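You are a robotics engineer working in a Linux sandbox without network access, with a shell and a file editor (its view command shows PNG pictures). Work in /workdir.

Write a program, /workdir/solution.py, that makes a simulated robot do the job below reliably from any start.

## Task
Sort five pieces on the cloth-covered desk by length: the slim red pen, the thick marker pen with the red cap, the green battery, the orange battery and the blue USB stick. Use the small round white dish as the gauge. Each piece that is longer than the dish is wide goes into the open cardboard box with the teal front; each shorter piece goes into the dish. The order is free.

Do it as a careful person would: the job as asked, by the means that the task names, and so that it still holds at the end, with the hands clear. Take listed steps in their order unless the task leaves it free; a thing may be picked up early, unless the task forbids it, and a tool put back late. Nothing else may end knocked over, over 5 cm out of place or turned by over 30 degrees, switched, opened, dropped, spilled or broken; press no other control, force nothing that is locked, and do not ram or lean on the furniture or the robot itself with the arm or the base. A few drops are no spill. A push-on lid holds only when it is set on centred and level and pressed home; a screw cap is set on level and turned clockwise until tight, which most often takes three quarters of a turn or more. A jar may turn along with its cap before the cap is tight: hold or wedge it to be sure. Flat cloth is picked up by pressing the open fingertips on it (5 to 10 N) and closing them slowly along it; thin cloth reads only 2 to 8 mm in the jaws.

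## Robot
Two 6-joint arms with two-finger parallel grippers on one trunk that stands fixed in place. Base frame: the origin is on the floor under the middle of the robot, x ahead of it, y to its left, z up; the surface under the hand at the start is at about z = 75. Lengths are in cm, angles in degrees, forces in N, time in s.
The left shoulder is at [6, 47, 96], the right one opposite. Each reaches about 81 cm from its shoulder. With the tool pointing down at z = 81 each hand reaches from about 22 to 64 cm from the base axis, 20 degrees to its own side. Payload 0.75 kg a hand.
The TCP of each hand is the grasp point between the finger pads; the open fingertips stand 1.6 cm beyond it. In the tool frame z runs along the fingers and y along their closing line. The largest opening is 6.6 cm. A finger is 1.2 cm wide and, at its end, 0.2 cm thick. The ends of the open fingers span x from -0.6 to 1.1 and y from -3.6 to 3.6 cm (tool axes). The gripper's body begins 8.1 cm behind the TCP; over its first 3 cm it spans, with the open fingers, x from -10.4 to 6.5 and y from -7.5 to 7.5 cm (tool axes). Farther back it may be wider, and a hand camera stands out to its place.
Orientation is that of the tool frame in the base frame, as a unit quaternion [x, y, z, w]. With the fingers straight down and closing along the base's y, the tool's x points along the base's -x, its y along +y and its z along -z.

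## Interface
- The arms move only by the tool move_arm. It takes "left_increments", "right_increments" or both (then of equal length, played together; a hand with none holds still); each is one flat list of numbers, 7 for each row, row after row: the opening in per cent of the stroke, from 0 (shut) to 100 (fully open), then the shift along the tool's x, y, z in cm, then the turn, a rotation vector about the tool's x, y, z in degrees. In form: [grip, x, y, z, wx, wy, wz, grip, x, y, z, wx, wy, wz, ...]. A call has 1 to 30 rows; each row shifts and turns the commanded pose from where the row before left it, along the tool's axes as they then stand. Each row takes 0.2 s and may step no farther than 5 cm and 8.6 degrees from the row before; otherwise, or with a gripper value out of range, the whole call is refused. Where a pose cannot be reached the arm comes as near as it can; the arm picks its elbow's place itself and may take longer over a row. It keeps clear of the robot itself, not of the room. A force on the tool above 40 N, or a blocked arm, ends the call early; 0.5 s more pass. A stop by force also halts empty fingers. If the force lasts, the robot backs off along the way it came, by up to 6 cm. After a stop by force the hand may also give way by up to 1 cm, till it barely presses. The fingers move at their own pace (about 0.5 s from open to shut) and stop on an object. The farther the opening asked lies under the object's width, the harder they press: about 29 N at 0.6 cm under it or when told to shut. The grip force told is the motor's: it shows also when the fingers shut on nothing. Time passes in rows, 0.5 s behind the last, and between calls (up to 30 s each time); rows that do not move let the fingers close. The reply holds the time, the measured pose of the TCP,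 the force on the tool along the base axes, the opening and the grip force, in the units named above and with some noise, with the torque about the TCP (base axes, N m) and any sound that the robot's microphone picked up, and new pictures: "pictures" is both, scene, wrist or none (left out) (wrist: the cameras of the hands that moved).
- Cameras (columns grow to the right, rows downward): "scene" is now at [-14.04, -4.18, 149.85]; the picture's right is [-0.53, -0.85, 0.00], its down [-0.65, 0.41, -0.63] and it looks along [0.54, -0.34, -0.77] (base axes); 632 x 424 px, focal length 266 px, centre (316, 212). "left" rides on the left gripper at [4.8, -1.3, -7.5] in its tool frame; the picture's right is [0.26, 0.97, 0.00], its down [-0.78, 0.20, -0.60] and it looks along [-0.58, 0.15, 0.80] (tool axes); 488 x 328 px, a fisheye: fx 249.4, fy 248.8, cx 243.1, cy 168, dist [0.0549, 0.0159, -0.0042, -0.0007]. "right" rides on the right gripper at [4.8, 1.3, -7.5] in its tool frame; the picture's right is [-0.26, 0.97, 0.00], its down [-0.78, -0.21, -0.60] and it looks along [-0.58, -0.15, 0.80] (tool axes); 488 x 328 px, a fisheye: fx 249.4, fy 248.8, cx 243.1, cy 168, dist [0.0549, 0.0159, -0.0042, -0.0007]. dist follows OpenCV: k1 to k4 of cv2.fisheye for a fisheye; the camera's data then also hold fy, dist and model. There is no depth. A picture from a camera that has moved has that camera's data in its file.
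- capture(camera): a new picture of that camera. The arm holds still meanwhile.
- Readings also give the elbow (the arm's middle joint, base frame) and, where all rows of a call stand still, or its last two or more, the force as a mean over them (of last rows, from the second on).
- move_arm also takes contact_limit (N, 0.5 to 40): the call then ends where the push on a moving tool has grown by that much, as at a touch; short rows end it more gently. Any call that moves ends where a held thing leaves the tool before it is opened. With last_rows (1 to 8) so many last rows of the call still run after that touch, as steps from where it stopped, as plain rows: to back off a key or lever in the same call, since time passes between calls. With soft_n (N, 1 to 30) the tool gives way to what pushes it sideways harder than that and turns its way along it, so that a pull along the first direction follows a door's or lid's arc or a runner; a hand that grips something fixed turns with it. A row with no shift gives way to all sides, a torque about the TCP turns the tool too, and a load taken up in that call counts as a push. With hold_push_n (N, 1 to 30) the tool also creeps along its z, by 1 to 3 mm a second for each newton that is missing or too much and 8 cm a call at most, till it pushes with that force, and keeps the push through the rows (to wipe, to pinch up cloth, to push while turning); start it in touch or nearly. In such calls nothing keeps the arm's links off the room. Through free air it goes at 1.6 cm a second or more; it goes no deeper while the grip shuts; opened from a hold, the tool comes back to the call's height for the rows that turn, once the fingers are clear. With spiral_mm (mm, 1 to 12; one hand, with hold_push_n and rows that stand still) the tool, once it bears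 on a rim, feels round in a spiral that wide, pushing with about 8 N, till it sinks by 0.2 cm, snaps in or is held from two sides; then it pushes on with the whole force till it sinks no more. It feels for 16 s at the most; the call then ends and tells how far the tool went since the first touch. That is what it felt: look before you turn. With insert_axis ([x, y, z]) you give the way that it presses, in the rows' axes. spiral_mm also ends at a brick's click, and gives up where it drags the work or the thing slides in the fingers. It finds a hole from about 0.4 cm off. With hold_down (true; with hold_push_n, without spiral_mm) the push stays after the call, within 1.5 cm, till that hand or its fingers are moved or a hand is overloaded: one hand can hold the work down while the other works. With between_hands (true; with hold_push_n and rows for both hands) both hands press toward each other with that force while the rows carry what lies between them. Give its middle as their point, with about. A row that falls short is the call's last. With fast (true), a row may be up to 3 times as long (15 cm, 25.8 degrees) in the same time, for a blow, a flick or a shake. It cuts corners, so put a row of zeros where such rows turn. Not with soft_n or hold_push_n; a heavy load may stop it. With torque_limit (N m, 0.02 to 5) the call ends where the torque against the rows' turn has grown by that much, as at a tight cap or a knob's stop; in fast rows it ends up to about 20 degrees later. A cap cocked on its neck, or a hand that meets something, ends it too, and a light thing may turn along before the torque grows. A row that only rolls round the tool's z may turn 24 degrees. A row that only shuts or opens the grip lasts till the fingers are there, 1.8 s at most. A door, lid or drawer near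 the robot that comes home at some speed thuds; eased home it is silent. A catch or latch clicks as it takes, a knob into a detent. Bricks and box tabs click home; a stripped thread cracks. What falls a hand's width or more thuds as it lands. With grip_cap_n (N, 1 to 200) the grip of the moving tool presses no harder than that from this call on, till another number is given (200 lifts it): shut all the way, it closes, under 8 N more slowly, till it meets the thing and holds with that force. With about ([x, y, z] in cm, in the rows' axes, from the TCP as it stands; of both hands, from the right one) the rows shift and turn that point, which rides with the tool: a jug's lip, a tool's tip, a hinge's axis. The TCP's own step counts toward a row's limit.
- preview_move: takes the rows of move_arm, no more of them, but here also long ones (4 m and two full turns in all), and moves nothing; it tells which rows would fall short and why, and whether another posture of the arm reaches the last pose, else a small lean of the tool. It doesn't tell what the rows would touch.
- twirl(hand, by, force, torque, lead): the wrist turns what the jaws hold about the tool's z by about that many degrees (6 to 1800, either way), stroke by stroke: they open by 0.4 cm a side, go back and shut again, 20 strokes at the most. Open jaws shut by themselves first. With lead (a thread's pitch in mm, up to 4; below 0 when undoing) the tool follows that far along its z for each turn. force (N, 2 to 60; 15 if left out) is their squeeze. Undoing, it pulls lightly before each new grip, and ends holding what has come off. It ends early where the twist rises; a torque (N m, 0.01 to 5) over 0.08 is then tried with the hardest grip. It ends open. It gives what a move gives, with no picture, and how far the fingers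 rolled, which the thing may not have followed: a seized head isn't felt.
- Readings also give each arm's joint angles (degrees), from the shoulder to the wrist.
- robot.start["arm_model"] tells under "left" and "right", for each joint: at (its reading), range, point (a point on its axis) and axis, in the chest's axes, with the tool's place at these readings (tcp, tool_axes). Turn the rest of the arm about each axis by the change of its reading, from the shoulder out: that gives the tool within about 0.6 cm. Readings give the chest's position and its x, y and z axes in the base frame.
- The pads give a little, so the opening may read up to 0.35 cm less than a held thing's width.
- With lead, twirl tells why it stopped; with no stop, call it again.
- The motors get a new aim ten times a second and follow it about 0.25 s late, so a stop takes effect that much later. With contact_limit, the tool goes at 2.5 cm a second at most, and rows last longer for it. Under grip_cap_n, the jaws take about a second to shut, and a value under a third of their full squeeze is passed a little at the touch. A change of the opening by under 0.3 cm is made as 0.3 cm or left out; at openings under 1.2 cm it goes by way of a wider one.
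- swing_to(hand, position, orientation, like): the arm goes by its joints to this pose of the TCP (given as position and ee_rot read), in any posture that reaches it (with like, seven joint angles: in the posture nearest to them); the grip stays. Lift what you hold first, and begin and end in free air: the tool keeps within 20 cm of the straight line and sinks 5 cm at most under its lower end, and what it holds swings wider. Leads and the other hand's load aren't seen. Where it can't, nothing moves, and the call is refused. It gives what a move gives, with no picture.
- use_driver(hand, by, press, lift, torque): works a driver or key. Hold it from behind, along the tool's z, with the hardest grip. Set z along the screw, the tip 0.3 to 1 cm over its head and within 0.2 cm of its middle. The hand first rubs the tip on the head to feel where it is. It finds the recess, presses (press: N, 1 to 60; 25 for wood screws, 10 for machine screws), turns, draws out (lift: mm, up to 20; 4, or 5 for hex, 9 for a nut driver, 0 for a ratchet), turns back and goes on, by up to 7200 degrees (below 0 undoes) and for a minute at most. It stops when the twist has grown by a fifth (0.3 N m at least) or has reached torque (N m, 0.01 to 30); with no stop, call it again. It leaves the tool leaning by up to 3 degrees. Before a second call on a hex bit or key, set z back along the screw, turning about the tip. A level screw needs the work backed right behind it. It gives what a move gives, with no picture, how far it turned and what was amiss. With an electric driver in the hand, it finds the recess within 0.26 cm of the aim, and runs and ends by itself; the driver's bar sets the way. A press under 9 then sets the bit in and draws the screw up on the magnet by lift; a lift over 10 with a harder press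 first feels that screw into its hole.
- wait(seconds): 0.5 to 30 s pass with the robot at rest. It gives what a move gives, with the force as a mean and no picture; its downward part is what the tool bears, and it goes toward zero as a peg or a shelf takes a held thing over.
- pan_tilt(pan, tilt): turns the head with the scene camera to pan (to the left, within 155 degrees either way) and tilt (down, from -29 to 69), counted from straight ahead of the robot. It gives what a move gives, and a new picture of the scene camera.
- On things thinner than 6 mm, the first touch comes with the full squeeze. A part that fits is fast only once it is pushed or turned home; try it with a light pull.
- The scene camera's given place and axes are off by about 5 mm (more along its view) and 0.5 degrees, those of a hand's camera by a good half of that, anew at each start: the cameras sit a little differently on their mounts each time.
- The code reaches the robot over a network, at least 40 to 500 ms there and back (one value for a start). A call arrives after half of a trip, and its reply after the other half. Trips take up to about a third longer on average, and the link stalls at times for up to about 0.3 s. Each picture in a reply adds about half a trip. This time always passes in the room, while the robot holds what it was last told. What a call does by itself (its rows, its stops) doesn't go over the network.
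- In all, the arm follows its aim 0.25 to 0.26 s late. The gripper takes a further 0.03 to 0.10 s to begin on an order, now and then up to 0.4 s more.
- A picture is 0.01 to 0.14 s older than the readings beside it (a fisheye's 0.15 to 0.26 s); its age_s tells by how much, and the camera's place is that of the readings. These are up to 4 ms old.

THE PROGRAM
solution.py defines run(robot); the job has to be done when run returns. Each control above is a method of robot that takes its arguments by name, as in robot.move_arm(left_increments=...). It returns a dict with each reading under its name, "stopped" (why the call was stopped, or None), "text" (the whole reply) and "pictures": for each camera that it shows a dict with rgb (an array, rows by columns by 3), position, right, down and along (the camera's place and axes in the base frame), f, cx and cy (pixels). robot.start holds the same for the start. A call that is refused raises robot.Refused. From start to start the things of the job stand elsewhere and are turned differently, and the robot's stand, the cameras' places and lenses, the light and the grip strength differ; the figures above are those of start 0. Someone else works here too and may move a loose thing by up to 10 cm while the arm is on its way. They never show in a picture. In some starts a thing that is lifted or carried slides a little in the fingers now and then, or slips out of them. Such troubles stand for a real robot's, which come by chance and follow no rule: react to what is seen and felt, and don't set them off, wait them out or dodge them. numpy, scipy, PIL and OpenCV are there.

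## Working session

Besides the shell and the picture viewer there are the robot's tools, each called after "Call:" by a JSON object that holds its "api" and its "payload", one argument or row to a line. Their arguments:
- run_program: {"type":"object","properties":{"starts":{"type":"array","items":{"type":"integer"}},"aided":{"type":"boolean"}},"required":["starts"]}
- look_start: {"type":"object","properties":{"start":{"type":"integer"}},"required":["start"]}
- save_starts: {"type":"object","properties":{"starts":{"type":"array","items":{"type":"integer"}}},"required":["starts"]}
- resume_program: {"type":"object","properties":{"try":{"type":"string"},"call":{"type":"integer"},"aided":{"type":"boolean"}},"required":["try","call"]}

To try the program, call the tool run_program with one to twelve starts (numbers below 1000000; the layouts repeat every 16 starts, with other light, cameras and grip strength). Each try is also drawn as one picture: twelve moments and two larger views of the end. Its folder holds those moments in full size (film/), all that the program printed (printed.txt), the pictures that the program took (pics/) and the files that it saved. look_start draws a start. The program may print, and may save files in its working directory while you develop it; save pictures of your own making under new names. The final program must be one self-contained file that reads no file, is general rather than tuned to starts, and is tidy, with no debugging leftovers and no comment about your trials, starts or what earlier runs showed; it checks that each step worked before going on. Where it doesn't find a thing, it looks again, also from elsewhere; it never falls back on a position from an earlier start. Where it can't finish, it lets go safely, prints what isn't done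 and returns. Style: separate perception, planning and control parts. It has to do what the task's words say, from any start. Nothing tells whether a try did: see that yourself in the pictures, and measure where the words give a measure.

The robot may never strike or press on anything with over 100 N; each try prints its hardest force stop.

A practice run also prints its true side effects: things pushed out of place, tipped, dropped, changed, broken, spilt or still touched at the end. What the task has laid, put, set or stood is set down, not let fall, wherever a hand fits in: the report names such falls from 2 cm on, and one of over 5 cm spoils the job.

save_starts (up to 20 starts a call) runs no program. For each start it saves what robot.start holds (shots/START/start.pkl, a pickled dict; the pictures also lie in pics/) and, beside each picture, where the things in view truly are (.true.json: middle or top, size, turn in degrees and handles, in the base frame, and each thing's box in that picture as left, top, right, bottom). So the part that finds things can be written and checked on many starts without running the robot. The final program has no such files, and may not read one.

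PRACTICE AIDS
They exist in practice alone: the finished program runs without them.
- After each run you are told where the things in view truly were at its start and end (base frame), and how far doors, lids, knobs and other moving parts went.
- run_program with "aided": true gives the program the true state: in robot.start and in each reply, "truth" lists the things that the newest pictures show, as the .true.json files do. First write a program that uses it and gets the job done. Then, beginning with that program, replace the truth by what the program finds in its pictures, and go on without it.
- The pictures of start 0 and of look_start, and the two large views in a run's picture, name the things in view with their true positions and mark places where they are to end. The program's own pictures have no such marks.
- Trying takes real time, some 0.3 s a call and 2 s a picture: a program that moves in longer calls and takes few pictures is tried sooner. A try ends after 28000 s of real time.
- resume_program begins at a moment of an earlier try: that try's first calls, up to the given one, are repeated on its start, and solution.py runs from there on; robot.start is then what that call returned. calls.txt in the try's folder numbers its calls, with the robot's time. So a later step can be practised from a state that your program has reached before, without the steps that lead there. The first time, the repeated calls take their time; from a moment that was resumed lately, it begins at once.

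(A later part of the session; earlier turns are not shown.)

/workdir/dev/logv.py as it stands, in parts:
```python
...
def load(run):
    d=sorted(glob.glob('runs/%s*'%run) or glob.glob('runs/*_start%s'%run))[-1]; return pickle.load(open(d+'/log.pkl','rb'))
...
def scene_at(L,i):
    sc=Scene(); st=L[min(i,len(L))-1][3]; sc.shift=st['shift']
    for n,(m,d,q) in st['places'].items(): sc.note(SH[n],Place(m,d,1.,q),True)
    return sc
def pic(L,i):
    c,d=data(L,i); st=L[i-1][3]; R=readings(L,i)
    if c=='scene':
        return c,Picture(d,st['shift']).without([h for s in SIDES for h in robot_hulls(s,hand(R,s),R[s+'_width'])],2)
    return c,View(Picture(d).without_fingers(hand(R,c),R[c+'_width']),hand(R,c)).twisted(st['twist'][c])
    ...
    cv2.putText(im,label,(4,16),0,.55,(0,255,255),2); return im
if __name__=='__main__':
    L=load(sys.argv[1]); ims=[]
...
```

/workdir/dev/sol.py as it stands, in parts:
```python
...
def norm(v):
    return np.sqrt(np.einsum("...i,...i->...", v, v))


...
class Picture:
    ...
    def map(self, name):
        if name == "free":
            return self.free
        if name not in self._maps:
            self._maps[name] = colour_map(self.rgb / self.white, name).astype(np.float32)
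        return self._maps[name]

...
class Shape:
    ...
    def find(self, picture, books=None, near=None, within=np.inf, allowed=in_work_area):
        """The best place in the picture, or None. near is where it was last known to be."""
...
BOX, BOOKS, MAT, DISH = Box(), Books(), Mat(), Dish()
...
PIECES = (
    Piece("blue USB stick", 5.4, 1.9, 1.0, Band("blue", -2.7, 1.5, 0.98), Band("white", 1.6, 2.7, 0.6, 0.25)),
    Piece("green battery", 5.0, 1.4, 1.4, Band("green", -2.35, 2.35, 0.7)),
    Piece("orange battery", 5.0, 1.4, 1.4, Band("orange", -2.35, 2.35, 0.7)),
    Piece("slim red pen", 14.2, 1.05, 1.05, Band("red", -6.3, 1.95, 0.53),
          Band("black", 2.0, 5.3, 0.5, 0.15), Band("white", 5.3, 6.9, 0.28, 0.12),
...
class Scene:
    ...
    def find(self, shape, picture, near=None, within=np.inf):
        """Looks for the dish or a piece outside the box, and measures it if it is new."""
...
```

```bash
cd /workdir; cat src/a_head.py; cat src/b_picture.py; for d in runs/01[123]_*; do echo -n "$d: "; grep -h "is in the" $d/printed.txt | sed -E 's/The (.*) is in the ([a-z]+): it is ([0-9.]+) cm long, the dish ([0-9.]+).*/\3\/\4/' | tr '\n' ' '; echo; done
```

```text
"""Sort five pieces on a desk by length, with a round dish as the gauge.

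Pieces that are shorter than the dish is wide are laid into the dish; longer ones are turned
upright and lowered into the open box. The program has four parts: perception (pictures to
poses), planning (poses to hand poses and paths), control (paths to calls of the robot) and
the job, which ties them together and checks every step. Lengths are in cm, angles in degrees.
"""
import copy
import itertools
from contextlib import contextmanager
from dataclasses import dataclass, replace
from typing import NamedTuple

import cv2
import numpy as np
from scipy.optimize import least_squares
from scipy.spatial.transform import Rotation

UP = np.array([0.0, 0.0, 1.0])
SIDES = ("left", "right")

# The sizes of the things. Where they are is found anew at every start.
DESK_Z, MAT_Z, BOOKS_Z = 75.0, 75.3, 80.0
BOOKS_SIZE = np.array([23.1, 19.4, BOOKS_Z - DESK_Z])
MAT_SIZE = np.array([21.2, 26.2, MAT_Z - DESK_Z])
BOX_SIZE = np.array([13.9, 5.8, 13.7])
RIM_Z = BOOKS_Z + BOX_SIZE[2]
DISH_HEIGHT, DISH_FLOOR, DISH_FLAT = 2.4, 0.4, 0.55

# The robot's build.
SHOULDERS = {"left": np.array([6.0, 47.0, 96.0]), "right": np.array([6.0, -47.0, 96.0])}
UPPER_ARM, FOREARM, HAND_LENGTH = 30.59, 30.0, 19.97
PLATE_FRONT, PLATE_FOOT, PLATE_TOP = 17.5, 77.5, 83.3
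FULL_OPENING = 6.6
TIP, EYE = np.array([0.3, 0.0, 1.75]), np.array([4.8, 0.0, -7.5])
# Sections of one finger in the tool frame: z, its span in x, and its inner and outer face,
# counted from half the opening.
FINGER_SECTIONS = np.array([(1.75, -0.2, 0.85, 0.0, 0.2), (-3.6, -2.1, 2.0, 0.5, 2.4),
                            (-4.3, -2.3, 2.65, 0.6, 2.6), (-5.5, -2.7, 2.65, 0.7, 2.8),
                            (-7.5, -2.2, 2.2, 0.8, 2.8)])


# ======================================================================================
# Geometry. Most functions also take stacks of their arguments.
# ======================================================================================

def norm(v):
    return np.sqrt(np.einsum("...i,...i->...", v, v))


def dot(a, b):
    return np.einsum("...i,...i->...", a, b)


def unit(v):
    return v / np.maximum(norm(v), 1e-9)[..., None]


def vectors(x, y, z):
    return np.stack(np.broadcast_arrays(x, y, z), -1).astype(float)


def level(heading):
    """The horizontal unit vector with this heading."""
    return vectors(np.cos(np.radians(heading)), np.sin(np.radians(heading)), 0.0)


def heading_of(v):
    return np.degrees(np.arctan2(v[..., 1], v[..., 0]))


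def wrapped(angle, period=360.0):
    return (angle + period / 2) % period - period / 2


def ramp(value, low, high):
    return np.clip((value - low) / (high - low), 0.0, 1.0)


def turn(axis, angle):
    """The rotation about the x, y or z axis (0, 1 or 2)."""
    angle = np.radians(np.asarray(angle, float))
    i, j = (axis + 1) % 3, (axis + 2) % 3
    matrix = np.zeros(angle.shape + (3, 3))
    matrix[..., axis, axis] = 1.0
    matrix[..., i, i] = matrix[..., j, j] = np.cos(angle)
    matrix[..., j, i] = np.sin(angle)
    matrix[..., i, j] = -np.sin(angle)
    return matrix


def from_rotvec(rotvec):
    return Rotation.from_rotvec(rotvec, degrees=True).as_matrix()


def to_rotvec(matrix):
    return Rotation.from_matrix(matrix).as_rotvec(degrees=True)


def grid(*values):
    """Every combination of the values, one to a row."""
    return np.stack([axis.ravel() for axis in np.meshgrid(*values, indexing="ij")], 1)


class Pose(NamedTuple):
    """A frame: its origin, and its axes as columns."""
    position: np.ndarray
    axes: np.ndarray

    def carry(self, points):
        """Points given in this frame, in the base frame."""
        return self.position[..., None, :] + points @ np.swapaxes(self.axes, -1, -2)

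    def shifted(self, by):
        return Pose(self.position + by, self.axes)


@dataclass(frozen=True)
class Place:
    """Where a thing is: its middle and the direction of its length. quality tells how well a
    picture agrees with that, and seen what share of the thing's outline the picture can show."""
    middle: np.ndarray
    direction: np.ndarray
    scale: float = 1.0
    quality: float = 0.0
    seen: float = 0.0

    def local(self, points):
        """The points in the thing's level frame: along it, to its left, and up."""
        return (points - self.middle) @ turn(2, heading_of(self.direction))

    def shifted(self, by):
        return replace(self, middle=self.middle + by)


def outside(*excesses):
    """The signed distance from a box, given by how far a point exceeds it along each axis."""
    excesses = np.broadcast_arrays(*excesses)
    return (np.sqrt(sum(np.maximum(excess, 0.0) ** 2 for excess in excesses))
            + np.minimum(np.maximum.reduce(excesses), 0.0))


def beside(place, size, points):
    """The signed horizontal distance from the footprint of a rectangular thing."""
    local = place.local(points)
    return outside(np.abs(local[..., 0]) - size[0] / 2, np.abs(local[..., 1]) - size[1] / 2)


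def finger_points(opening, steps):
    """Corners of both fingers in the tool frame, as [..., finger, section, corner, xyz]."""
    z = np.linspace(FINGER_SECTIONS[0, 0], FINGER_SECTIONS[-1, 0], steps)
    x0, x1, y0, y1 = (np.interp(-z, -FINGER_SECTIONS[:, 0], column)
                      for column in FINGER_SECTIONS.T[1:])
    half = np.asarray(opening, float)[..., None] / 2
    one = np.stack([vectors(x, y + half, z) for x, y in itertools.product((x0, x1), (y0, y1))], -2)
    return np.stack([one, one * [1, -1, 1]], -4)


def best_of(merit, start, spread, low=-np.inf, high=np.inf, count=120, rounds=8):
    """Maximises merit, a function of a stack of parameter rows, by the cross-entropy method."""
    random = np.random.default_rng(0)
    best, spread = np.array(start, float), np.array(spread, float)
    mean, scatter = best, np.eye(len(best))
    for _ in range(rounds):
        noise = random.standard_normal((count, len(best))) @ np.linalg.cholesky(scatter).T
        trials = np.clip(np.vstack([best, mean, mean + noise * spread]), low, high)
        values = merit(trials)
        elite = trials[np.argsort(-values)[:count // 8]]
        best = elite[0]
        offsets = (elite - 0.5 * (mean + elite.mean(0))) / np.maximum(spread, 1e-9)
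        mean, scatter = elite.mean(0), 0.1 * scatter + offsets.T @ offsets / len(elite)
    return best, float(values.max())


# ======================================================================================
# Perception: pictures
# ======================================================================================

def colour_map(image, name):
    """For each pixel of a white-balanced image, how surely it has the colour, from 0 to 1."""
    red, green, blue = np.moveaxis(image, -1, 0)
    top = image.max(-1)
    chroma = top - image.min(-1)
    saturation = chroma / (top + 0.06)
    hue = np.degrees(np.arctan2(np.sqrt(3.0) * (green - blue), 2 * red - green - blue))
    if name == "light":
        return np.log(image.mean(-1) + 0.05)
    if name == "pale":
        return np.log(image.min(-1) + 0.05)
    if name == "cool":
        return np.log((green + 0.02) / (red + 0.02))
    if name == "white":
        return ramp(saturation, 0.3, 0.18) * ramp(top, 0.25, 0.5)
    if name == "black":
        return ramp(top, 0.36, 0.24) * ramp(chroma, 0.12, 0.06)
    middle, sure, doubtful, pale, rich, strong = {
        "red": (0, 14, 24, 0.08, 0.2, 0.17), "orange": (33, 12, 20, 0.25, 0.45, 0.36),
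        "green": (130, 25, 42, 0.1, 0.25, 0.22), "blue": (222, 16, 26, 0.1, 0.28, 0.26),
        "teal": (192, 13, 22, 0.25, 0.5, 0.1), "card": (45, 16, 30, 0.07, 0.2, 0.04),
        "cover": (200, 35, 55, 0.04, 0.14, 0.08)}[name]
    return (ramp(np.abs(wrapped(hue - middle)), doubtful, sure) * ramp(saturation, pale, rich)
            * ramp(chroma, 0.25 * strong, strong))


def white_of(pixels):
    """The colour of the cloth: the commonest tint among the bright, nearly grey pixels."""
    pixels = pixels[(pixels.min(1) > 50) & (pixels.max(1) < 250)]
    tints = np.log(pixels[:, [0, 2]] / pixels[:, [1]])
    grey = norm((tints - [0.06, -0.08]) / [0.22, 0.17]) < 1.0
    grey &= tints[:, 0] - tints[:, 1] > -0.1
    if grey.sum() < 200:
        return np.array([170.0, 160.0, 147.0])
    pixels = pixels[grey]
    return np.median(pixels[pixels[:, 1] >= np.median(pixels[:, 1])], axis=0)


class Picture:
    """One picture, its camera, and which of its pixels are free of the robot itself."""

    def __init__(self, data, shift=0.0):
        self.rgb = cv2.GaussianBlur(np.asarray(data["rgb"], np.float32)[..., :3], (0, 0), 0.6)
        self.position = np.array(data["position"], float) + shift
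        axes = np.array([data["right"], data["down"], data["along"]], float).T
        self.axes = Rotation.from_matrix(axes).as_matrix()
        self.focal = np.array([data["f"], data.get("fy", data["f"])], float)
        self.centre = np.array([data["cx"], data["cy"]], float) - 0.5
        self.dist = data.get("dist")
        self.free = np.pad(np.ones(np.array(self.rgb.shape[:2]) - 2, np.float32), 1)
        self.white = white_of(self.rgb[::3, ::3].reshape(-1, 3))
        self.leeway, self._maps = 0.25, {}

    def coarse(self):
        """The same picture, more forgiving of outlines that are a little out of place."""
        other = copy.copy(self)
        other.leeway = 0.6
        return other

    def turned(self, rotvec, pivot):
        """The same picture, with its camera turned about a point."""
        other, rotation = copy.copy(self), from_rotvec(rotvec)
        other.position = pivot + rotation @ (self.position - pivot)
        other.axes = rotation @ self.axes
        return other

    def _bent(self, angle):
        return angle * np.polyval([*self.dist[::-1], 1.0], angle ** 2)

    def project(self, points):
        local = (points - self.position) @ self.axes
        side, depth = local[..., :2], local[..., 2:]
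        if self.dist is None:
            return self.centre + self.focal * side / np.maximum(depth, 1e-3)
        radius = np.maximum(norm(side), 1e-9)[..., None]
        angle = np.minimum(np.arctan2(radius, depth), 1.6)
        return self.centre + self.focal * side / radius * self._bent(angle)

    def on_level(self, pixels, z):
        """Where the pixels' rays meet the horizontal plane at z."""
        side = (np.asarray(pixels, float) - self.centre) / self.focal
        radius = np.maximum(norm(side), 1e-9)[..., None]
        if self.dist is None:
            angle = np.arctan(radius)
        else:
            table = np.linspace(0.0, 1.6, 400)
            angle = np.interp(radius, self._bent(table), table)
        rays = np.concatenate([side / radius * np.sin(angle), np.cos(angle)], -1) @ self.axes.T
        return self.position + rays * (z - self.position[2]) / np.minimum(rays[..., 2:], -1e-3)

    def map(self, name):
        if name == "free":
            return self.free
        if name not in self._maps:
            self._maps[name] = colour_map(self.rgb / self.white, name).astype(np.float32)
        return self._maps[name]

    def sample(self, name, pixels):
        """A map's values at the pixels; 0 outside the picture."""
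        flat = np.clip(pixels, -9, 9999).reshape(-1, pixels.shape[-2], 2).astype(np.float32)
        return cv2.remap(self.map(name), flat, None, cv2.INTER_LINEAR).reshape(pixels.shape[:-1])

    def without(self, groups, margin, only=True):
        """The same picture with the hull of each group of points marked as hidden."""
        mask = np.zeros(self.free.shape, np.uint8)
        for points in groups:
            ahead = points[unit(points - self.position) @ self.axes[:, 2] > 0.15]
            if len(ahead):
                cv2.fillConvexPoly(mask, cv2.convexHull(np.rint(self.project(ahead)).astype(np.int32)), 1)
        brush = cv2.getStructuringElement(cv2.MORPH_ELLIPSE, (2 * margin + 1, 2 * margin + 1))
        other = copy.copy(self)
        other.free = self.free * ~((cv2.dilate(mask, brush) > 0) & only)
        return other

    def without_fingers(self, hand, opening):
        """Hides the hand's own fingers: the dark grey pixels near where they have to be."""
        fingers = hand.carry(finger_points(opening, 12).reshape(-1, 3)).reshape(2, -1, 4, 3)
        dark = (self.rgb.max(-1) < 105) & (np.ptp(self.rgb, axis=-1) < 26)
        dark = cv2.morphologyEx(dark.astype(np.uint8), cv2.MORPH_OPEN, np.ones((3, 3)))
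        return self.without([finger[i:i + 2].reshape(-1, 3) for finger in fingers for i in range(11)],
                            12, only=cv2.dilate(dark, np.ones((3, 3))) > 0)

    def blobs(self, colour):
        """The pixels of each connected patch of a colour."""
        mask = (self.map(colour) * self.free > 0.45).astype(np.uint8)
        count, labels, stats, _ = cv2.connectedComponentsWithStats(
            cv2.morphologyEx(mask, cv2.MORPH_CLOSE, np.ones((3, 3))))
        return [np.argwhere(labels == label)[:, ::-1].astype(float)
                for label in range(1, count) if stats[label, cv2.CC_STAT_AREA] >= 8]

    def astride(self, edge, inward, depth=np.inf):
        """Pixels just inside and just outside an outline, and whether both can be seen. They
        lie at several distances from it, so that agreement peaks sharply."""
        strides = np.resize([0.45, 1.0, 0.7], edge.shape[-2])
        reach = (strides * (self.leeway + 1.5 * norm(edge - self.position) / self.focal[0]))[..., None]
        inner = self.project(edge + inward * np.minimum(reach, depth))
        outer = self.project(edge - inward * reach)
        return inner, outer, np.minimum(self.sample("free", inner), self.sample("free", outer))

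    def step(self, name, inner, outer):
        return self.sample(name, inner) - self.sample(name, outer)


runs/011_start129: 5.5/10.7 5.1/10.7 4.7/10.7 13.2/10.7 13.4/10.7 
runs/011_start130: 6.0/11.0 4.7/11.0 4.7/11.0 14.4/11.0 13.2/11.0 
runs/011_start133: 5.5/11.0 5.0/11.0 5.1/11.0 13.9/11.0 13.6/11.0 
runs/011_start134: 5.5/11.1 5.0/11.1 4.6/11.1 14.2/11.1 13.4/11.1 
runs/011_start137: 5.5/10.7 5.1/10.7 4.9/10.7 14.0/10.7 13.5/10.7 
runs/011_start140: 5.5/11.0 5.1/11.0 4.7/11.0 14.2/11.0 13.3/11.0 
runs/012_start128: 5.4/10.8 4.8/10.8 4.7/10.8 12.8/10.8 13.3/10.8 
runs/012_start131: 5.1/11.3 4.9/11.3 4.5/11.3 13.6/11.3 13.3/11.3 
runs/012_start132: 5.2/10.6 4.6/10.6 4.9/10.6 13.7/10.6 13.3/10.6 
runs/012_start135: 5.6/11.2 5.1/11.2 4.7/11.2 14.5/11.2 13.5/11.2 
runs/012_start136: 5.8/10.7 5.4/10.7 4.8/10.7 13.4/10.7 12.9/10.7 
runs/012_start138: 5.6/11.0 5.1/11.0 5.0/11.0 14.4/11.0 13.4/11.0 
runs/012_start139: 5.7/10.9 5.1/10.9 4.9/10.9 13.8/10.9 13.2/10.9 
runs/012_start141: 5.4/11.1 5.2/11.1 5.1/11.1 14.0/11.1 13.4/11.1 
runs/013_start142: 5.0/9.7 4.8/9.7 5.0/9.7 13.8/9.7 13.3/9.7 
runs/013_start143: 5.3/10.9 4.8/10.9 4.3/10.9 13.7/10.9 12.6/10.9 
runs/013_start144: 5.7/10.9 5.0/10.9 4.3/10.9 12.2/10.9 13.2/10.9 
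runs/013_start145: 5.4/9.8 4.9/9.8 4.4/9.8 13.6/9.8 13.2/9.8 
runs/013_start146: 5.6/11.0 5.0/11.0 5.4/11.0 15.7/11.0 13.5/11.0 
runs/013_start147: 5.6/10.9 5.2/10.9 4.9/10.9 13.7/10.9 13.5/10.9 
runs/013_start150: 5.5/11.0 5.1/11.0 4.7/11.0 14.1/11.0 13.5/11.0 
runs/013_start153: 6.1/10.0 5.1/10.0 4.7/10.0 14.1/10.0 13.4/10.0 
runs/013_start160: 5.3/10.5 4.8/10.5 4.9/10.5 13.2/10.5 13.2/10.5 
runs/013_start161: 5.4/11.0 5.2/11.0 4.7/11.0 13.5/11.0 13.4/11.0 
```

```bash
cd /workdir; cat dev/t_end.py; cat dev/base.py | head -60; cat src/g_control.py
```

```text
"""last dish picture and last box picture of each run"""
from logv import *
import re
ims=[]
for d in sorted(glob.glob('runs/%s_*'%sys.argv[1])):
    if len(sys.argv)>2 and d.split('start')[1] not in sys.argv[2:]: continue
    L=pickle.load(open(d+'/log.pkl','rb')); T=open(d+'/trace.txt').read()
    a=int(re.findall(r'\n\s+(\d+) let_go \w+ (?:blue|green|orange)',T)[-1])+1; b=int(re.findall(r'(\d+) area',T)[-1])
    for i,key in ((a,DISH),(b,BOX)):
        c,P=pic(L,i); ctr=P.project(scene_at(L,i).places[key].middle); w=70 if key is DISH else 100
        o=np.clip(np.rint(ctr-w),0,[488-2*w,328-2*w]).astype(int)
        im=np.clip(255*(P.rgb[o[1]:o[1]+2*w,o[0]:o[0]+2*w]/255.)**(.6 if key is BOX else 1),0,255).astype(np.uint8)
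        im=cv2.resize(im,(300,300),interpolation=cv2.INTER_CUBIC); cv2.putText(im,d[-3:],(4,16),0,.6,(0,255,255),2); ims.append(im)
save('v/m.png',montage(ims,4))
import math, pickle, os, sys, time
import numpy as np
from scipy.spatial.transform import Rotation as Rot

def pose_of(r, h):
    return np.array(r[h+'_position'], float), Rot.from_quat(r[h+'_ee_rot']).as_matrix()

def tool_rot(yaw, tilt=0.0, roll=0.0):
    """fingers down, camera looking toward heading yaw, tilted toward the heading"""
    R0 = np.diag([-1.0, 1.0, -1.0])
    return Rot.from_euler('z', yaw, degrees=True).as_matrix() @ Rot.from_euler('x', roll, degrees=True).as_matrix() @ Rot.from_euler('y', -tilt, degrees=True).as_matrix() @ R0

class Dev:
    def __init__(s, robot):
        s.robot = robot; s.r = robot.start; s.log = [('start', robot.start)]
        s.cmd = {h: pose_of(s.r, h) for h in ('left', 'right')}
        s.grip = {'left': 100, 'right': 100}
    def rows(s, h, p, R, step=3.0, turn=7.0):
        p0, R0 = s.cmd[h]
        rv = Rot.from_matrix(R0.T @ R).as_rotvec()
        n = max(1, int(math.ceil(max(np.linalg.norm(p-p0)/step, np.degrees(np.linalg.norm(rv))/turn))))
        out = []
        Ra = R0
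        for i in range(n):
            d = Ra.T @ ((p-p0)/n)
            out.append([s.grip[h], *d, *np.degrees(rv/n)])
            Ra = Ra @ Rot.from_rotvec(rv/n).as_matrix()
        return out
    def move(s, h, p, R, tag='', pictures=None, hold=0, step=3.0, **kw):
        p = np.array(p, float)
        rows = s.rows(h, p, R, step) + [[s.grip[h], 0, 0, 0, 0, 0, 0]]*hold
        while rows:
            part, rows = rows[:30], rows[30:]
            a = {h+'_increments': [float(v) for r in part for v in r]}
            if pictures and not rows: a['pictures'] = pictures
            s.r = s.robot.move_arm(**a, **kw)
            if s.r['stopped']: break
        s.cmd[h] = (p, R)
        s.report(h, tag)
        return s.r
    def report(s, h, tag):
        p, R = s.cmd[h]
        pm, Rm = pose_of(s.r, h)
        print(tag, 't', s.r['time_s'], 'cmd', np.round(p, 2), 'err', np.round(pm-p, 2), np.round(np.degrees(Rot.from_matrix(Rm @ R.T).as_rotvec()), 1), 'F', s.r[h+'_ft_force'], 'w', s.r[h+'_width'], 'q', s.r[h+'_joint angles'], s.r['stopped'])
        s.log.append((tag, s.r))
    def call(s, name, tag, **kw):
        s.r = getattr(s.robot, name)(**kw)
        s.log.append((tag, s.r))
        return s.r
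    def save(s):
        pickle.dump(s.log, open('log.pkl', 'wb'))

SH = {'left': np.array([6., 47, 96]), 'right': np.array([6., -47, 96])}
def rx(a): c, s = np.cos(a), np.sin(a); return np.array([[1,0,0],[0,c,-s],[0,s,c]])
def ry(a): c, s = np.cos(a), np.sin(a); return np.array([[c,0,s],[0,1,0],[-s,0,c]])
def rz(a): c, s = np.cos(a), np.sin(a); return np.array([[c,-s,0],[s,c,0],[0,0,1]])
LU, LF, LT, OFF = 30.59, 30.0, 19.97, np.radians(11.27)
def fk(h, q):
    q = np.radians(q); sg = 1 if h == 'right' else -1
    A = rz(sg*q[0]); e = SH[h] + A @ ry(q[1]+OFF) @ [0, 0, LU]
# ======================================================================================
# Control
# ======================================================================================

class Setback(Exception):
    """A step didn't go as planned."""


class Link:
    """The robot, and its newest readings."""

    def __init__(self, robot):
        self.robot, self.readings = robot, dict(robot.start)

    def call(self, name, **arguments):
        try:
            reply = getattr(self.robot, name)(**arguments)
        except self.robot.Refused as refusal:
            raise Setback(f"the robot refused {name}: {refusal}") from refusal
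        self.readings.update(reply)
        return reply


class Arm:
    """One arm. aim is the pose that its motors were last told; the soft joints trail it.
    twist is the rotation from the hand's read orientation to its true one."""
    SAG, STRIDE = 1.0, 5.0

    def __init__(self, link, side):
        self.link, self.side, self.twist = link, side, np.zeros(3)
        self.aim, self.opening = self.reading(), self.width()

    def reading(self):
        readings = self.link.readings
        return Pose(np.array(readings[f"{self.side}_position"], float),
                    Rotation.from_quat(readings[f"{self.side}_ee_rot"]).as_matrix())

    def pose(self):
        position, axes = self.reading()
        return Pose(position, from_rotvec(self.twist) @ axes)

    def width(self):
        return float(self.link.readings[f"{self.side}_width"])

    def push(self):
        """The upward force on the tool, with the joints' friction in it."""
        return float(self.link.readings[f"{self.side}_ft_force"][2])

    def holds(self, piece):
        return self.opening == 0.0 and 0.5 * piece.height < self.width() < piece.width + 0.7

    def is_parked(self):
        return is_near(self.pose(), PARKED[self.side], 5.0, 15.0)

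    def follows(self):
        return is_near(self.aim, self.reading(), 4.5, 10.0)

    def steer(self, aims, **options):
        """Leads the aim through some poses, in rows that the robot accepts."""
        rows, grip = [], float(np.clip(100.0 * self.opening / FULL_OPENING, 0.0, 100.0))
        for aim in aims:
            shift, rotvec = aim.position - self.aim.position, to_rotvec(self.aim.axes.T @ aim.axes)
            count = int(max(norm(shift) / 2.8, norm(rotvec) / 7.5)) + 1
            for index in range(count):
                axes = self.aim.axes @ from_rotvec(rotvec * index / count)
                rows.append([grip, *(shift @ axes / count), *(rotvec / count)])
            self.aim = aim
        for first in range(0, len(rows), 30):
            increments = {f"{self.side}_increments": np.ravel(rows[first:first + 30]).tolist()}
            reply = self.link.call("move_arm", **increments, **options)
            if reply["stopped"]:
                self.aim = self.reading()
                raise Setback(f"the {self.side} arm was stopped: {reply['stopped']}")
        if not self.follows():
            self.link.call("wait", seconds=1.5)
        if not self.follows():
            self.aim = self.reading()
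            raise Setback(f"the {self.side} arm didn't follow")
        return reply

    def follow(self, poses):
        untwist = from_rotvec(-self.twist)
        self.steer([Pose(position + self.SAG * UP, untwist @ axes) for position, axes in zip(*poses)])

    def nudge(self, shift, rotvec=(0.0, 0.0, 0.0)):
        self.steer([Pose(self.aim.position + shift, from_rotvec(rotvec) @ self.aim.axes)])

    def error(self, target):
        pose = self.pose()
        return target.position - pose.position, to_rotvec(target.axes @ pose.axes.T)

    def reach(self, target, tolerance):
        """Goes straight to a pose by the readings, which takes out the joints' lag."""
        for _ in range(int(norm(self.error(target)[0]) / self.STRIDE) + 6):
            shift, rotvec = self.error(target)
            if norm(shift) < tolerance and norm(rotvec) < 6.0 * tolerance:
                return
            self.nudge(shift * min(0.85, self.STRIDE / max(norm(shift), 1e-6)), 0.7 * rotvec)
        if not is_near(self.pose(), target, tolerance + 0.7, 5.0):
            raise Setback(f"the {self.side} arm didn't get to its place")

    def lower(self, move):
        """Goes down to a move's pose, but presses on no farther once the tool meets something."""
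        for _ in range(16):
            shift, rotvec = self.error(move.pose)
            if shift[2] > -0.2:
                break
            before, step = self.pose().position[2], shift * min(0.85, 2.0 / norm(shift))
            sagging = before < self.aim.position[2] - 0.2
            self.nudge(step, 0.7 * rotvec)
            if not sagging and before - self.pose().position[2] < -0.35 * step[2]:
                self.nudge((0.4 - step[2]) * UP)
                break
        if not is_near(self.pose(), move.pose, 1.6, 6.0):
            raise Setback(f"the {self.side} hand met something on its way down")

    def touch_down(self, move):
        """Goes along a move's way in small steps till the fingertips stall on the ground, then
        takes the push off them. Returns how far above the move's pose they are."""
        def height():
            return self.pose().position[2] - move.pose.position[2]

        stalled, moving, free_push = 0.0, False, self.push()
        for _ in range(36):
            before = height()
            step = np.clip(before - 1.0, 0.25, 0.7)
            shift, rotvec = self.error(move.back(before / -move.way[2]))
            self.nudge(0.6 * shift + move.way * step / -move.way[2], 0.4 * rotvec * (before > 1.0))
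            if before - height() < 0.07:
                stalled += step
            else:
                stalled, moving, free_push = 0.0, True, min(self.push(), 7.0)
            presses = moving and stalled > 0.0 and self.push() > free_push + 9.0
            if presses or stalled > (1.5 * step if moving else 3.2) or height() < -1.2:
                break
        self.nudge(min(stalled + 0.8, 1.6) * UP)
        return height()

    @contextmanager
    def backing_out(self, move, distance):
        """However the steps in this context end, the hand then goes back along the move's way.
        It first takes up the joints' sag, or it would drag along the ground."""
        try:
            yield
        finally:
            left = max(dot(self.pose().position - move.back(distance).position, move.way), 0.0)
            risen = self.aim.shifted((2.0 * self.SAG + max(self.pose().position[2] - self.aim.position[2], 0.0)) * UP)
            self.steer([risen, risen.shifted(-left * move.way)])

    def set_opening(self, opening):
        if opening != self.opening:
            self.opening = opening
            self.steer([self.aim] * 2)

    def look(self):
        data = self.steer([self.aim], pictures="wrist")["pictures"][self.side]
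        return View(Picture(data).without_fingers(self.reading(), self.width()), self.reading())


class Head:
    def __init__(self, link, arms):
        self.link, self.arms = link, arms

    def look(self, shift, direction=None):
        """A picture with the robot's own parts hidden, after turning to a pan and tilt if given."""
        if direction is None:
            reply = self.link.call("capture", camera="scene")
        else:
            reply = self.link.call("pan_tilt", pan=direction[0], tilt=direction[1])
        hulls = [hull for arm in self.arms for hull in robot_hulls(arm.side, arm.pose(), arm.width())]
        return Picture(reply["pictures"]["scene"], shift).without(hulls, 2)


def is_near(one, other, distance, angle):
    return norm(one.position - other.position) < distance and norm(to_rotvec(one.axes.T @ other.axes)) < angle
```

```bash
cd /workdir; cat dev/logv.py; cat > dev/t_len.py <<'EOF'
"""lengths as measured from the hand's approach pictures"""
from logv import *
import re
from multiprocessing import Pool
def one(d):
    L=pickle.load(open(d+'/log.pkl','rb')); T=open(d+'/trace.txt').read()
    out=[]
    for i in map(int,re.findall(r'\n\s+(\d+) add',T)):
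        c,P=pic(L,i); S=scene_at(L,i)
        for s in (DISH,*PIECES):
            if s not in S.places: continue
            S.lengths={}
            p=S.find(s,P,within=4.0)
            if p is not None: out.append((d[-3:],i,s.name,norm(p.middle-P.position),p.seen,p.quality,S.lengths[s]))
    return out
if __name__=='__main__':
    with Pool(6) as p: R=sum(p.map(one,sorted(glob.glob('runs/01[23]_*'))),[])
    pickle.dump(R,open('v/len.pkl','wb'))
    for s in (DISH,*PIECES):
        A=np.array([r[3:] for r in R if r[2]==s.name])
        for lo,hi in ((0,14),(14,20),(20,27),(27,35),(35,80)):
            for sl,sh in ((.0,.85),(.85,1.01)):
                B=A[(A[:,0]>=lo)&(A[:,0]<hi)&(A[:,1]>=sl)&(A[:,1]<sh)]
                if len(B): print('%-16s d %2d-%2d seen %.2f n%3d  len %.2f sd %.2f  [%.1f %.1f]'%(s.name,lo,hi,sl,len(B),B[:,3].mean(),B[:,3].std(),B[:,3].min(),B[:,3].max()))
EOF
nproc; time PYTHONPATH=dev python dev/t_len.py
```

```text
from t_find import *
import glob
SH={s.name:s for s in (BOX,BOOKS,MAT,DISH,*PIECES)}
def load(run):
    d=sorted(glob.glob('runs/%s*'%run) or glob.glob('runs/*_start%s'%run))[-1]; return pickle.load(open(d+'/log.pkl','rb'))
def data(L,i):
    """first picture of call number i (1-based, as in trace)"""
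    name,k,r,st=L[i-1]; c,d=list(r['pictures'].items())[0]
    return c,dict(d,rgb=cv2.imdecode(d['rgb'],1))
def readings(L,i):
    R={}
    for e in L[:i]: R.update(e[2])
    return R
def hand(R,s): return Pose(np.array(R[s+'_position']),Rotation.from_quat(R[s+'_ee_rot']).as_matrix())
def scene_at(L,i):
    sc=Scene(); st=L[min(i,len(L))-1][3]; sc.shift=st['shift']
    for n,(m,d,q) in st['places'].items(): sc.note(SH[n],Place(m,d,1.,q),True)
    return sc
def pic(L,i):
    c,d=data(L,i); st=L[i-1][3]; R=readings(L,i)
    if c=='scene':
        return c,Picture(d,st['shift']).without([h for s in SIDES for h in robot_hulls(s,hand(R,s),R[s+'_width'])],2)
    return c,View(Picture(d).without_fingers(hand(R,c),R[c+'_width']),hand(R,c)).twisted(st['twist'][c])
def outline(sh,p):
    fr=Pose(p.middle,turn(2,heading_of(p.direction)))
    if sh is DISH: return p.middle+5.4*level(np.arange(0,361,15.))
    if isinstance(sh,Piece):
        a=unit(np.cross(p.direction,UP+1e-3))*sh.width/2; b=p.direction*sh.length/2
        K=p.middle+np.array([a+b,b*1.05,b-a,-a-b,a-b,a+b])
    else: K=fr.carry(np.array([(1,1,0),(1,-1,0),(-1,-1,0),(-1,1,0),(1,1,0)])*{'box':BOX_SIZE,'rim':BOX_SIZE,'books':BOOKS_SIZE,'mat':MAT_SIZE}[sh.name]/2)
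    return np.concatenate([np.linspace(a,b,8) for a,b in zip(K,K[1:])])
def render(P,c,places,label='',zoom=None):
    im=np.clip(P.rgb*1.15*(0.75+0.25*P.free[...,None])+(1-P.free[...,None])*[25,0,25],0,255).astype(np.uint8); o=np.zeros(2); k=1
    if c=='scene':
        ctr=P.project(places[MAT].middle+[5,-8,3]) if MAT in places else np.array([316,212]); k=2
        o=np.clip(np.rint(ctr-[122,82]),0,[632-244,424-164]).astype(int); im=cv2.resize(im[o[1]:o[1]+164,o[0]:o[0]+244],None,fx=2,fy=2,interpolation=cv2.INTER_CUBIC)
    im=np.ascontiguousarray(im)
    for sh,p in places.items():
        if p is not None: cv2.polylines(im,[np.int32(np.clip((P.project(outline(sh,p))-o+.5)*k-.5,-2000,2000)*16)],False,(255,255,0),1,cv2.LINE_AA,4)
    cv2.putText(im,label,(4,16),0,.55,(0,255,255),2); return im
if __name__=='__main__':
    L=load(sys.argv[1]); ims=[]
    for i in map(int,sys.argv[2:]):
        while not L[i-1][2].get('pictures'): i-=1
        c,P=pic(L,i); ims.append(render(P,c,scene_at(L,i+1).places,'%d %s'%(i,c)))
    save('v/m.png',montage(ims,3))
2Traceback (most recent call last):
  File "/workdir/dev/t_len.py", line 2, in <module>
    from logv import *
  File "/workdir/dev/logv.py", line 1, in <module>
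    from t_find import *
  File "/workdir/dev/t_find.py", line 1, in <module>
    from common import *
  File "/workdir/dev/common.py", line 3, in <module>
    import numpy as np, cv2
ModuleNotFoundError: No module named 'cv2'

real	0m0.132s
user	0m0.142s
sys	0m0.048s
```

```bash
cd /workdir; echo $PYTHONPATH; sed -i 's/Pool(6)/Pool(2)/' dev/t_len.py; time python dev/t_len.py
```

```text
dish             d  0-14 seen 0.00 n  2  len 10.90 sd 0.21  [10.7 11.1]
dish             d 14-20 seen 0.00 n  6  len 10.70 sd 0.20  [10.4 10.9]
dish             d 14-20 seen 0.85 n  1  len 10.77 sd 0.00  [10.8 10.8]
dish             d 20-27 seen 0.00 n 48  len 11.03 sd 0.41  [9.9 11.8]
dish             d 20-27 seen 0.85 n  4  len 10.67 sd 0.15  [10.4 10.9]
dish             d 27-35 seen 0.00 n 52  len 11.13 sd 0.46  [10.1 11.9]
dish             d 27-35 seen 0.85 n  6  len 11.12 sd 0.38  [10.7 11.6]
dish             d 35-80 seen 0.00 n  1  len 12.23 sd 0.00  [12.2 12.2]
dish             d 35-80 seen 0.85 n  4  len 10.96 sd 0.05  [10.9 11.0]
blue USB stick   d  0-14 seen 0.85 n 17  len 5.32 sd 0.20  [4.8 5.6]
blue USB stick   d 14-20 seen 0.00 n  9  len 4.91 sd 0.45  [4.1 5.6]
blue USB stick   d 14-20 seen 0.85 n 25  len 5.32 sd 0.20  [5.0 5.9]
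blue USB stick   d 20-27 seen 0.00 n 10  len 4.87 sd 1.10  [2.4 6.2]
blue USB stick   d 20-27 seen 0.85 n 28  len 5.34 sd 0.22  [4.8 5.9]
blue USB stick   d 27-35 seen 0.00 n 18  len 5.13 sd 0.57  [3.4 6.0]
blue USB stick   d 27-35 seen 0.85 n 17  len 5.41 sd 0.52  [4.5 6.8]
blue USB stick   d 35-80 seen 0.00 n  5  len 5.16 sd 0.16  [4.9 5.3]
blue USB stick   d 35-80 seen 0.85 n  6  len 5.34 sd 0.18  [5.1 5.6]
green battery    d  0-14 seen 0.85 n 18  len 5.12 sd 0.18  [4.7 5.4]
green battery    d 14-20 seen 0.00 n 12  len 4.33 sd 0.61  [2.9 5.0]
green battery    d 14-20 seen 0.85 n 41  len 5.07 sd 0.12  [4.8 5.3]
green battery    d 20-27 seen 0.00 n 16  len 4.00 sd 0.67  [2.7 5.0]
green battery    d 20-27 seen 0.85 n 42  len 5.05 sd 0.17  [4.6 5.5]
green battery    d 27-35 seen 0.00 n 17  len 4.23 sd 0.72  [2.9 5.9]
green battery    d 27-35 seen 0.85 n 16  len 4.91 sd 0.30  [4.3 5.6]
green battery    d 35-80 seen 0.00 n  4  len 4.49 sd 0.78  [3.1 5.0]
green battery    d 35-80 seen 0.85 n 14  len 4.97 sd 0.24  [4.7 5.5]
orange battery   d  0-14 seen 0.85 n 18  len 5.06 sd 0.15  [4.8 5.3]
orange battery   d 14-20 seen 0.00 n  5  len 4.56 sd 0.19  [4.3 4.8]
orange battery   d 14-20 seen 0.85 n 23  len 5.04 sd 0.10  [4.8 5.3]
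orange battery   d 20-27 seen 0.00 n 13  len 4.43 sd 0.44  [3.6 5.1]
orange battery   d 20-27 seen 0.85 n 53  len 5.01 sd 0.16  [4.5 5.4]
orange battery   d 27-35 seen 0.00 n 12  len 4.54 sd 0.59  [3.2 5.4]
orange battery   d 27-35 seen 0.85 n 25  len 4.98 sd 0.33  [4.3 5.6]
orange battery   d 35-80 seen 0.00 n  4  len 4.92 sd 0.27  [4.5 5.1]
orange battery   d 35-80 seen 0.85 n 13  len 4.84 sd 0.24  [4.3 5.3]
slim red pen     d  0-14 seen 0.00 n  2  len 13.48 sd 0.45  [13.0 13.9]
slim red pen     d 14-20 seen 0.00 n 14  len 13.80 sd 0.37  [13.0 14.3]
slim red pen     d 14-20 seen 0.85 n 45  len 14.09 sd 0.63  [12.6 16.0]
slim red pen     d 20-27 seen 0.00 n 26  len 13.73 sd 0.66  [12.5 14.9]
slim red pen     d 20-27 seen 0.85 n 31  len 14.15 sd 0.32  [13.6 15.1]
slim red pen     d 27-35 seen 0.00 n  9  len 14.17 sd 0.58  [13.0 15.0]
slim red pen     d 27-35 seen 0.85 n  2  len 14.19 sd 0.37  [13.8 14.6]
thick marker pen d 14-20 seen 0.00 n  3  len 12.87 sd 0.48  [12.5 13.5]
thick marker pen d 14-20 seen 0.85 n 42  len 12.96 sd 0.66  [11.7 14.4]
thick marker pen d 20-27 seen 0.00 n  8  len 13.19 sd 0.76  [12.0 14.8]
thick marker pen d 20-27 seen 0.85 n 25  len 12.95 sd 0.41  [12.2 13.7]
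thick marker pen d 27-35 seen 0.00 n  9  len 14.22 sd 0.62  [13.4 15.5]
thick marker pen d 27-35 seen 0.85 n 13  len 13.84 sd 0.55  [13.2 15.2]
thick marker pen d 35-80 seen 0.00 n 12  len 14.36 sd 0.83  [12.7 15.6]
thick marker pen d 35-80 seen 0.85 n  7  len 14.06 sd 0.27  [13.6 14.4]
real	0m58.100s
user	1m52.395s
sys	0m1.209s
```

```bash
cd /workdir; cat > dev/t_len2.py <<'EOF'
"""lengths as measured from all head pictures"""
from logv import *
import re
from multiprocessing import Pool
def one(d):
    L=pickle.load(open(d+'/log.pkl','rb'))
    out={}
    for i in range(2,len(L)):
        if 'scene' not in (L[i-1][2].get('pictures') or {}): continue
        c,P=pic(L,i); S=scene_at(L,i+1)
        for s in (DISH,*PIECES[3:]):
            if s not in S.places: continue
            S.lengths={}
            p=S.find(s,P,within=4.0)
            if p is not None and p.seen>0.6: out.setdefault(s.name,[]).append((S.lengths[s],p.seen))
    return d[-3:],out
if __name__=='__main__':
    with Pool(2) as p: R=p.map(one,sorted(glob.glob('runs/01[23]_*')))
    for n,o in R:
        print(n,' | '.join('%s med %.1f [%.1f %.1f] n%d'%(k[:5],np.median(np.array(v)[:,0]),min(v)[0],max(v)[0],len(v)) for k,v in o.items()))
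EOF
time python dev/t_len2.py
```

```text
128 dish med 11.0 [10.7 11.2] n7 | slim  med 13.8 [12.8 14.2] n9 | thick med 13.4 [13.3 13.4] n12
131 dish med 11.3 [11.0 11.3] n7 | slim  med 13.6 [13.5 14.0] n9 | thick med 13.3 [13.2 13.3] n12
132 dish med 10.6 [10.3 10.6] n3 | slim  med 13.9 [13.7 14.3] n10 | thick med 13.2 [13.2 13.3] n13
135 dish med 11.1 [11.0 11.2] n5 | slim  med 14.6 [14.5 14.9] n9 | thick med 13.5 [13.5 13.5] n12
136 dish med 10.5 [10.4 10.7] n2 | slim  med 13.5 [13.4 13.6] n10 | thick med 12.9 [12.9 13.0] n13
138 dish med 11.0 [10.5 11.2] n5 | slim  med 14.4 [14.1 14.5] n10 | thick med 13.3 [13.3 13.4] n13
139 dish med 11.0 [10.9 11.2] n4 | slim  med 13.8 [13.4 14.0] n9 | thick med 13.2 [13.2 13.3] n12
141 dish med 11.1 [10.7 11.3] n12 | slim  med 13.7 [13.5 14.0] n10 | thick med 13.4 [13.2 13.4] n13
142 dish med 11.0 [9.5 11.5] n5 | slim  med 14.2 [13.7 14.2] n9 | thick med 13.3 [13.3 13.7] n14
143 dish med 10.9 [10.7 11.2] n4 | slim  med 13.9 [13.6 14.1] n9
144 dish med 10.9 [10.8 11.2] n4 | slim  med 12.6 [12.2 13.0] n9 | thick med 13.2 [13.1 13.3] n12
145 dish med 9.9 [9.8 10.6] n3 | slim  med 13.4 [13.3 13.8] n9 | thick med 13.2 [13.2 13.3] n12
146 dish med 11.0 [10.6 11.5] n5 | slim  med 15.0 [14.2 15.8] n14 | thick med 13.5 [13.4 13.8] n21
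147 dish med 11.1 [10.6 11.4] n7 | slim  med 13.8 [13.6 14.0] n10 | thick med 13.4 [13.3 13.5] n13
150 dish med 11.3 [11.0 11.4] n3 | slim  med 14.3 [14.1 15.1] n9 | thick med 13.5 [13.4 13.5] n12
153 dish med 9.9 [9.9 10.0] n2 | slim  med 14.2 [13.6 14.6] n9 | thick med 13.5 [13.4 13.6] n12
160 dish med 10.5 [10.4 10.6] n6 | slim  med 13.1 [12.0 13.7] n9 | thick med 13.3 [13.1 13.4] n14
161 dish med 11.0 [10.3 11.1] n5 | slim  med 13.4 [13.3 13.8] n9 | thick med 13.4 [13.3 13.4] n12
real	0m43.583s
user	1m21.769s
sys	0m3.392s
```

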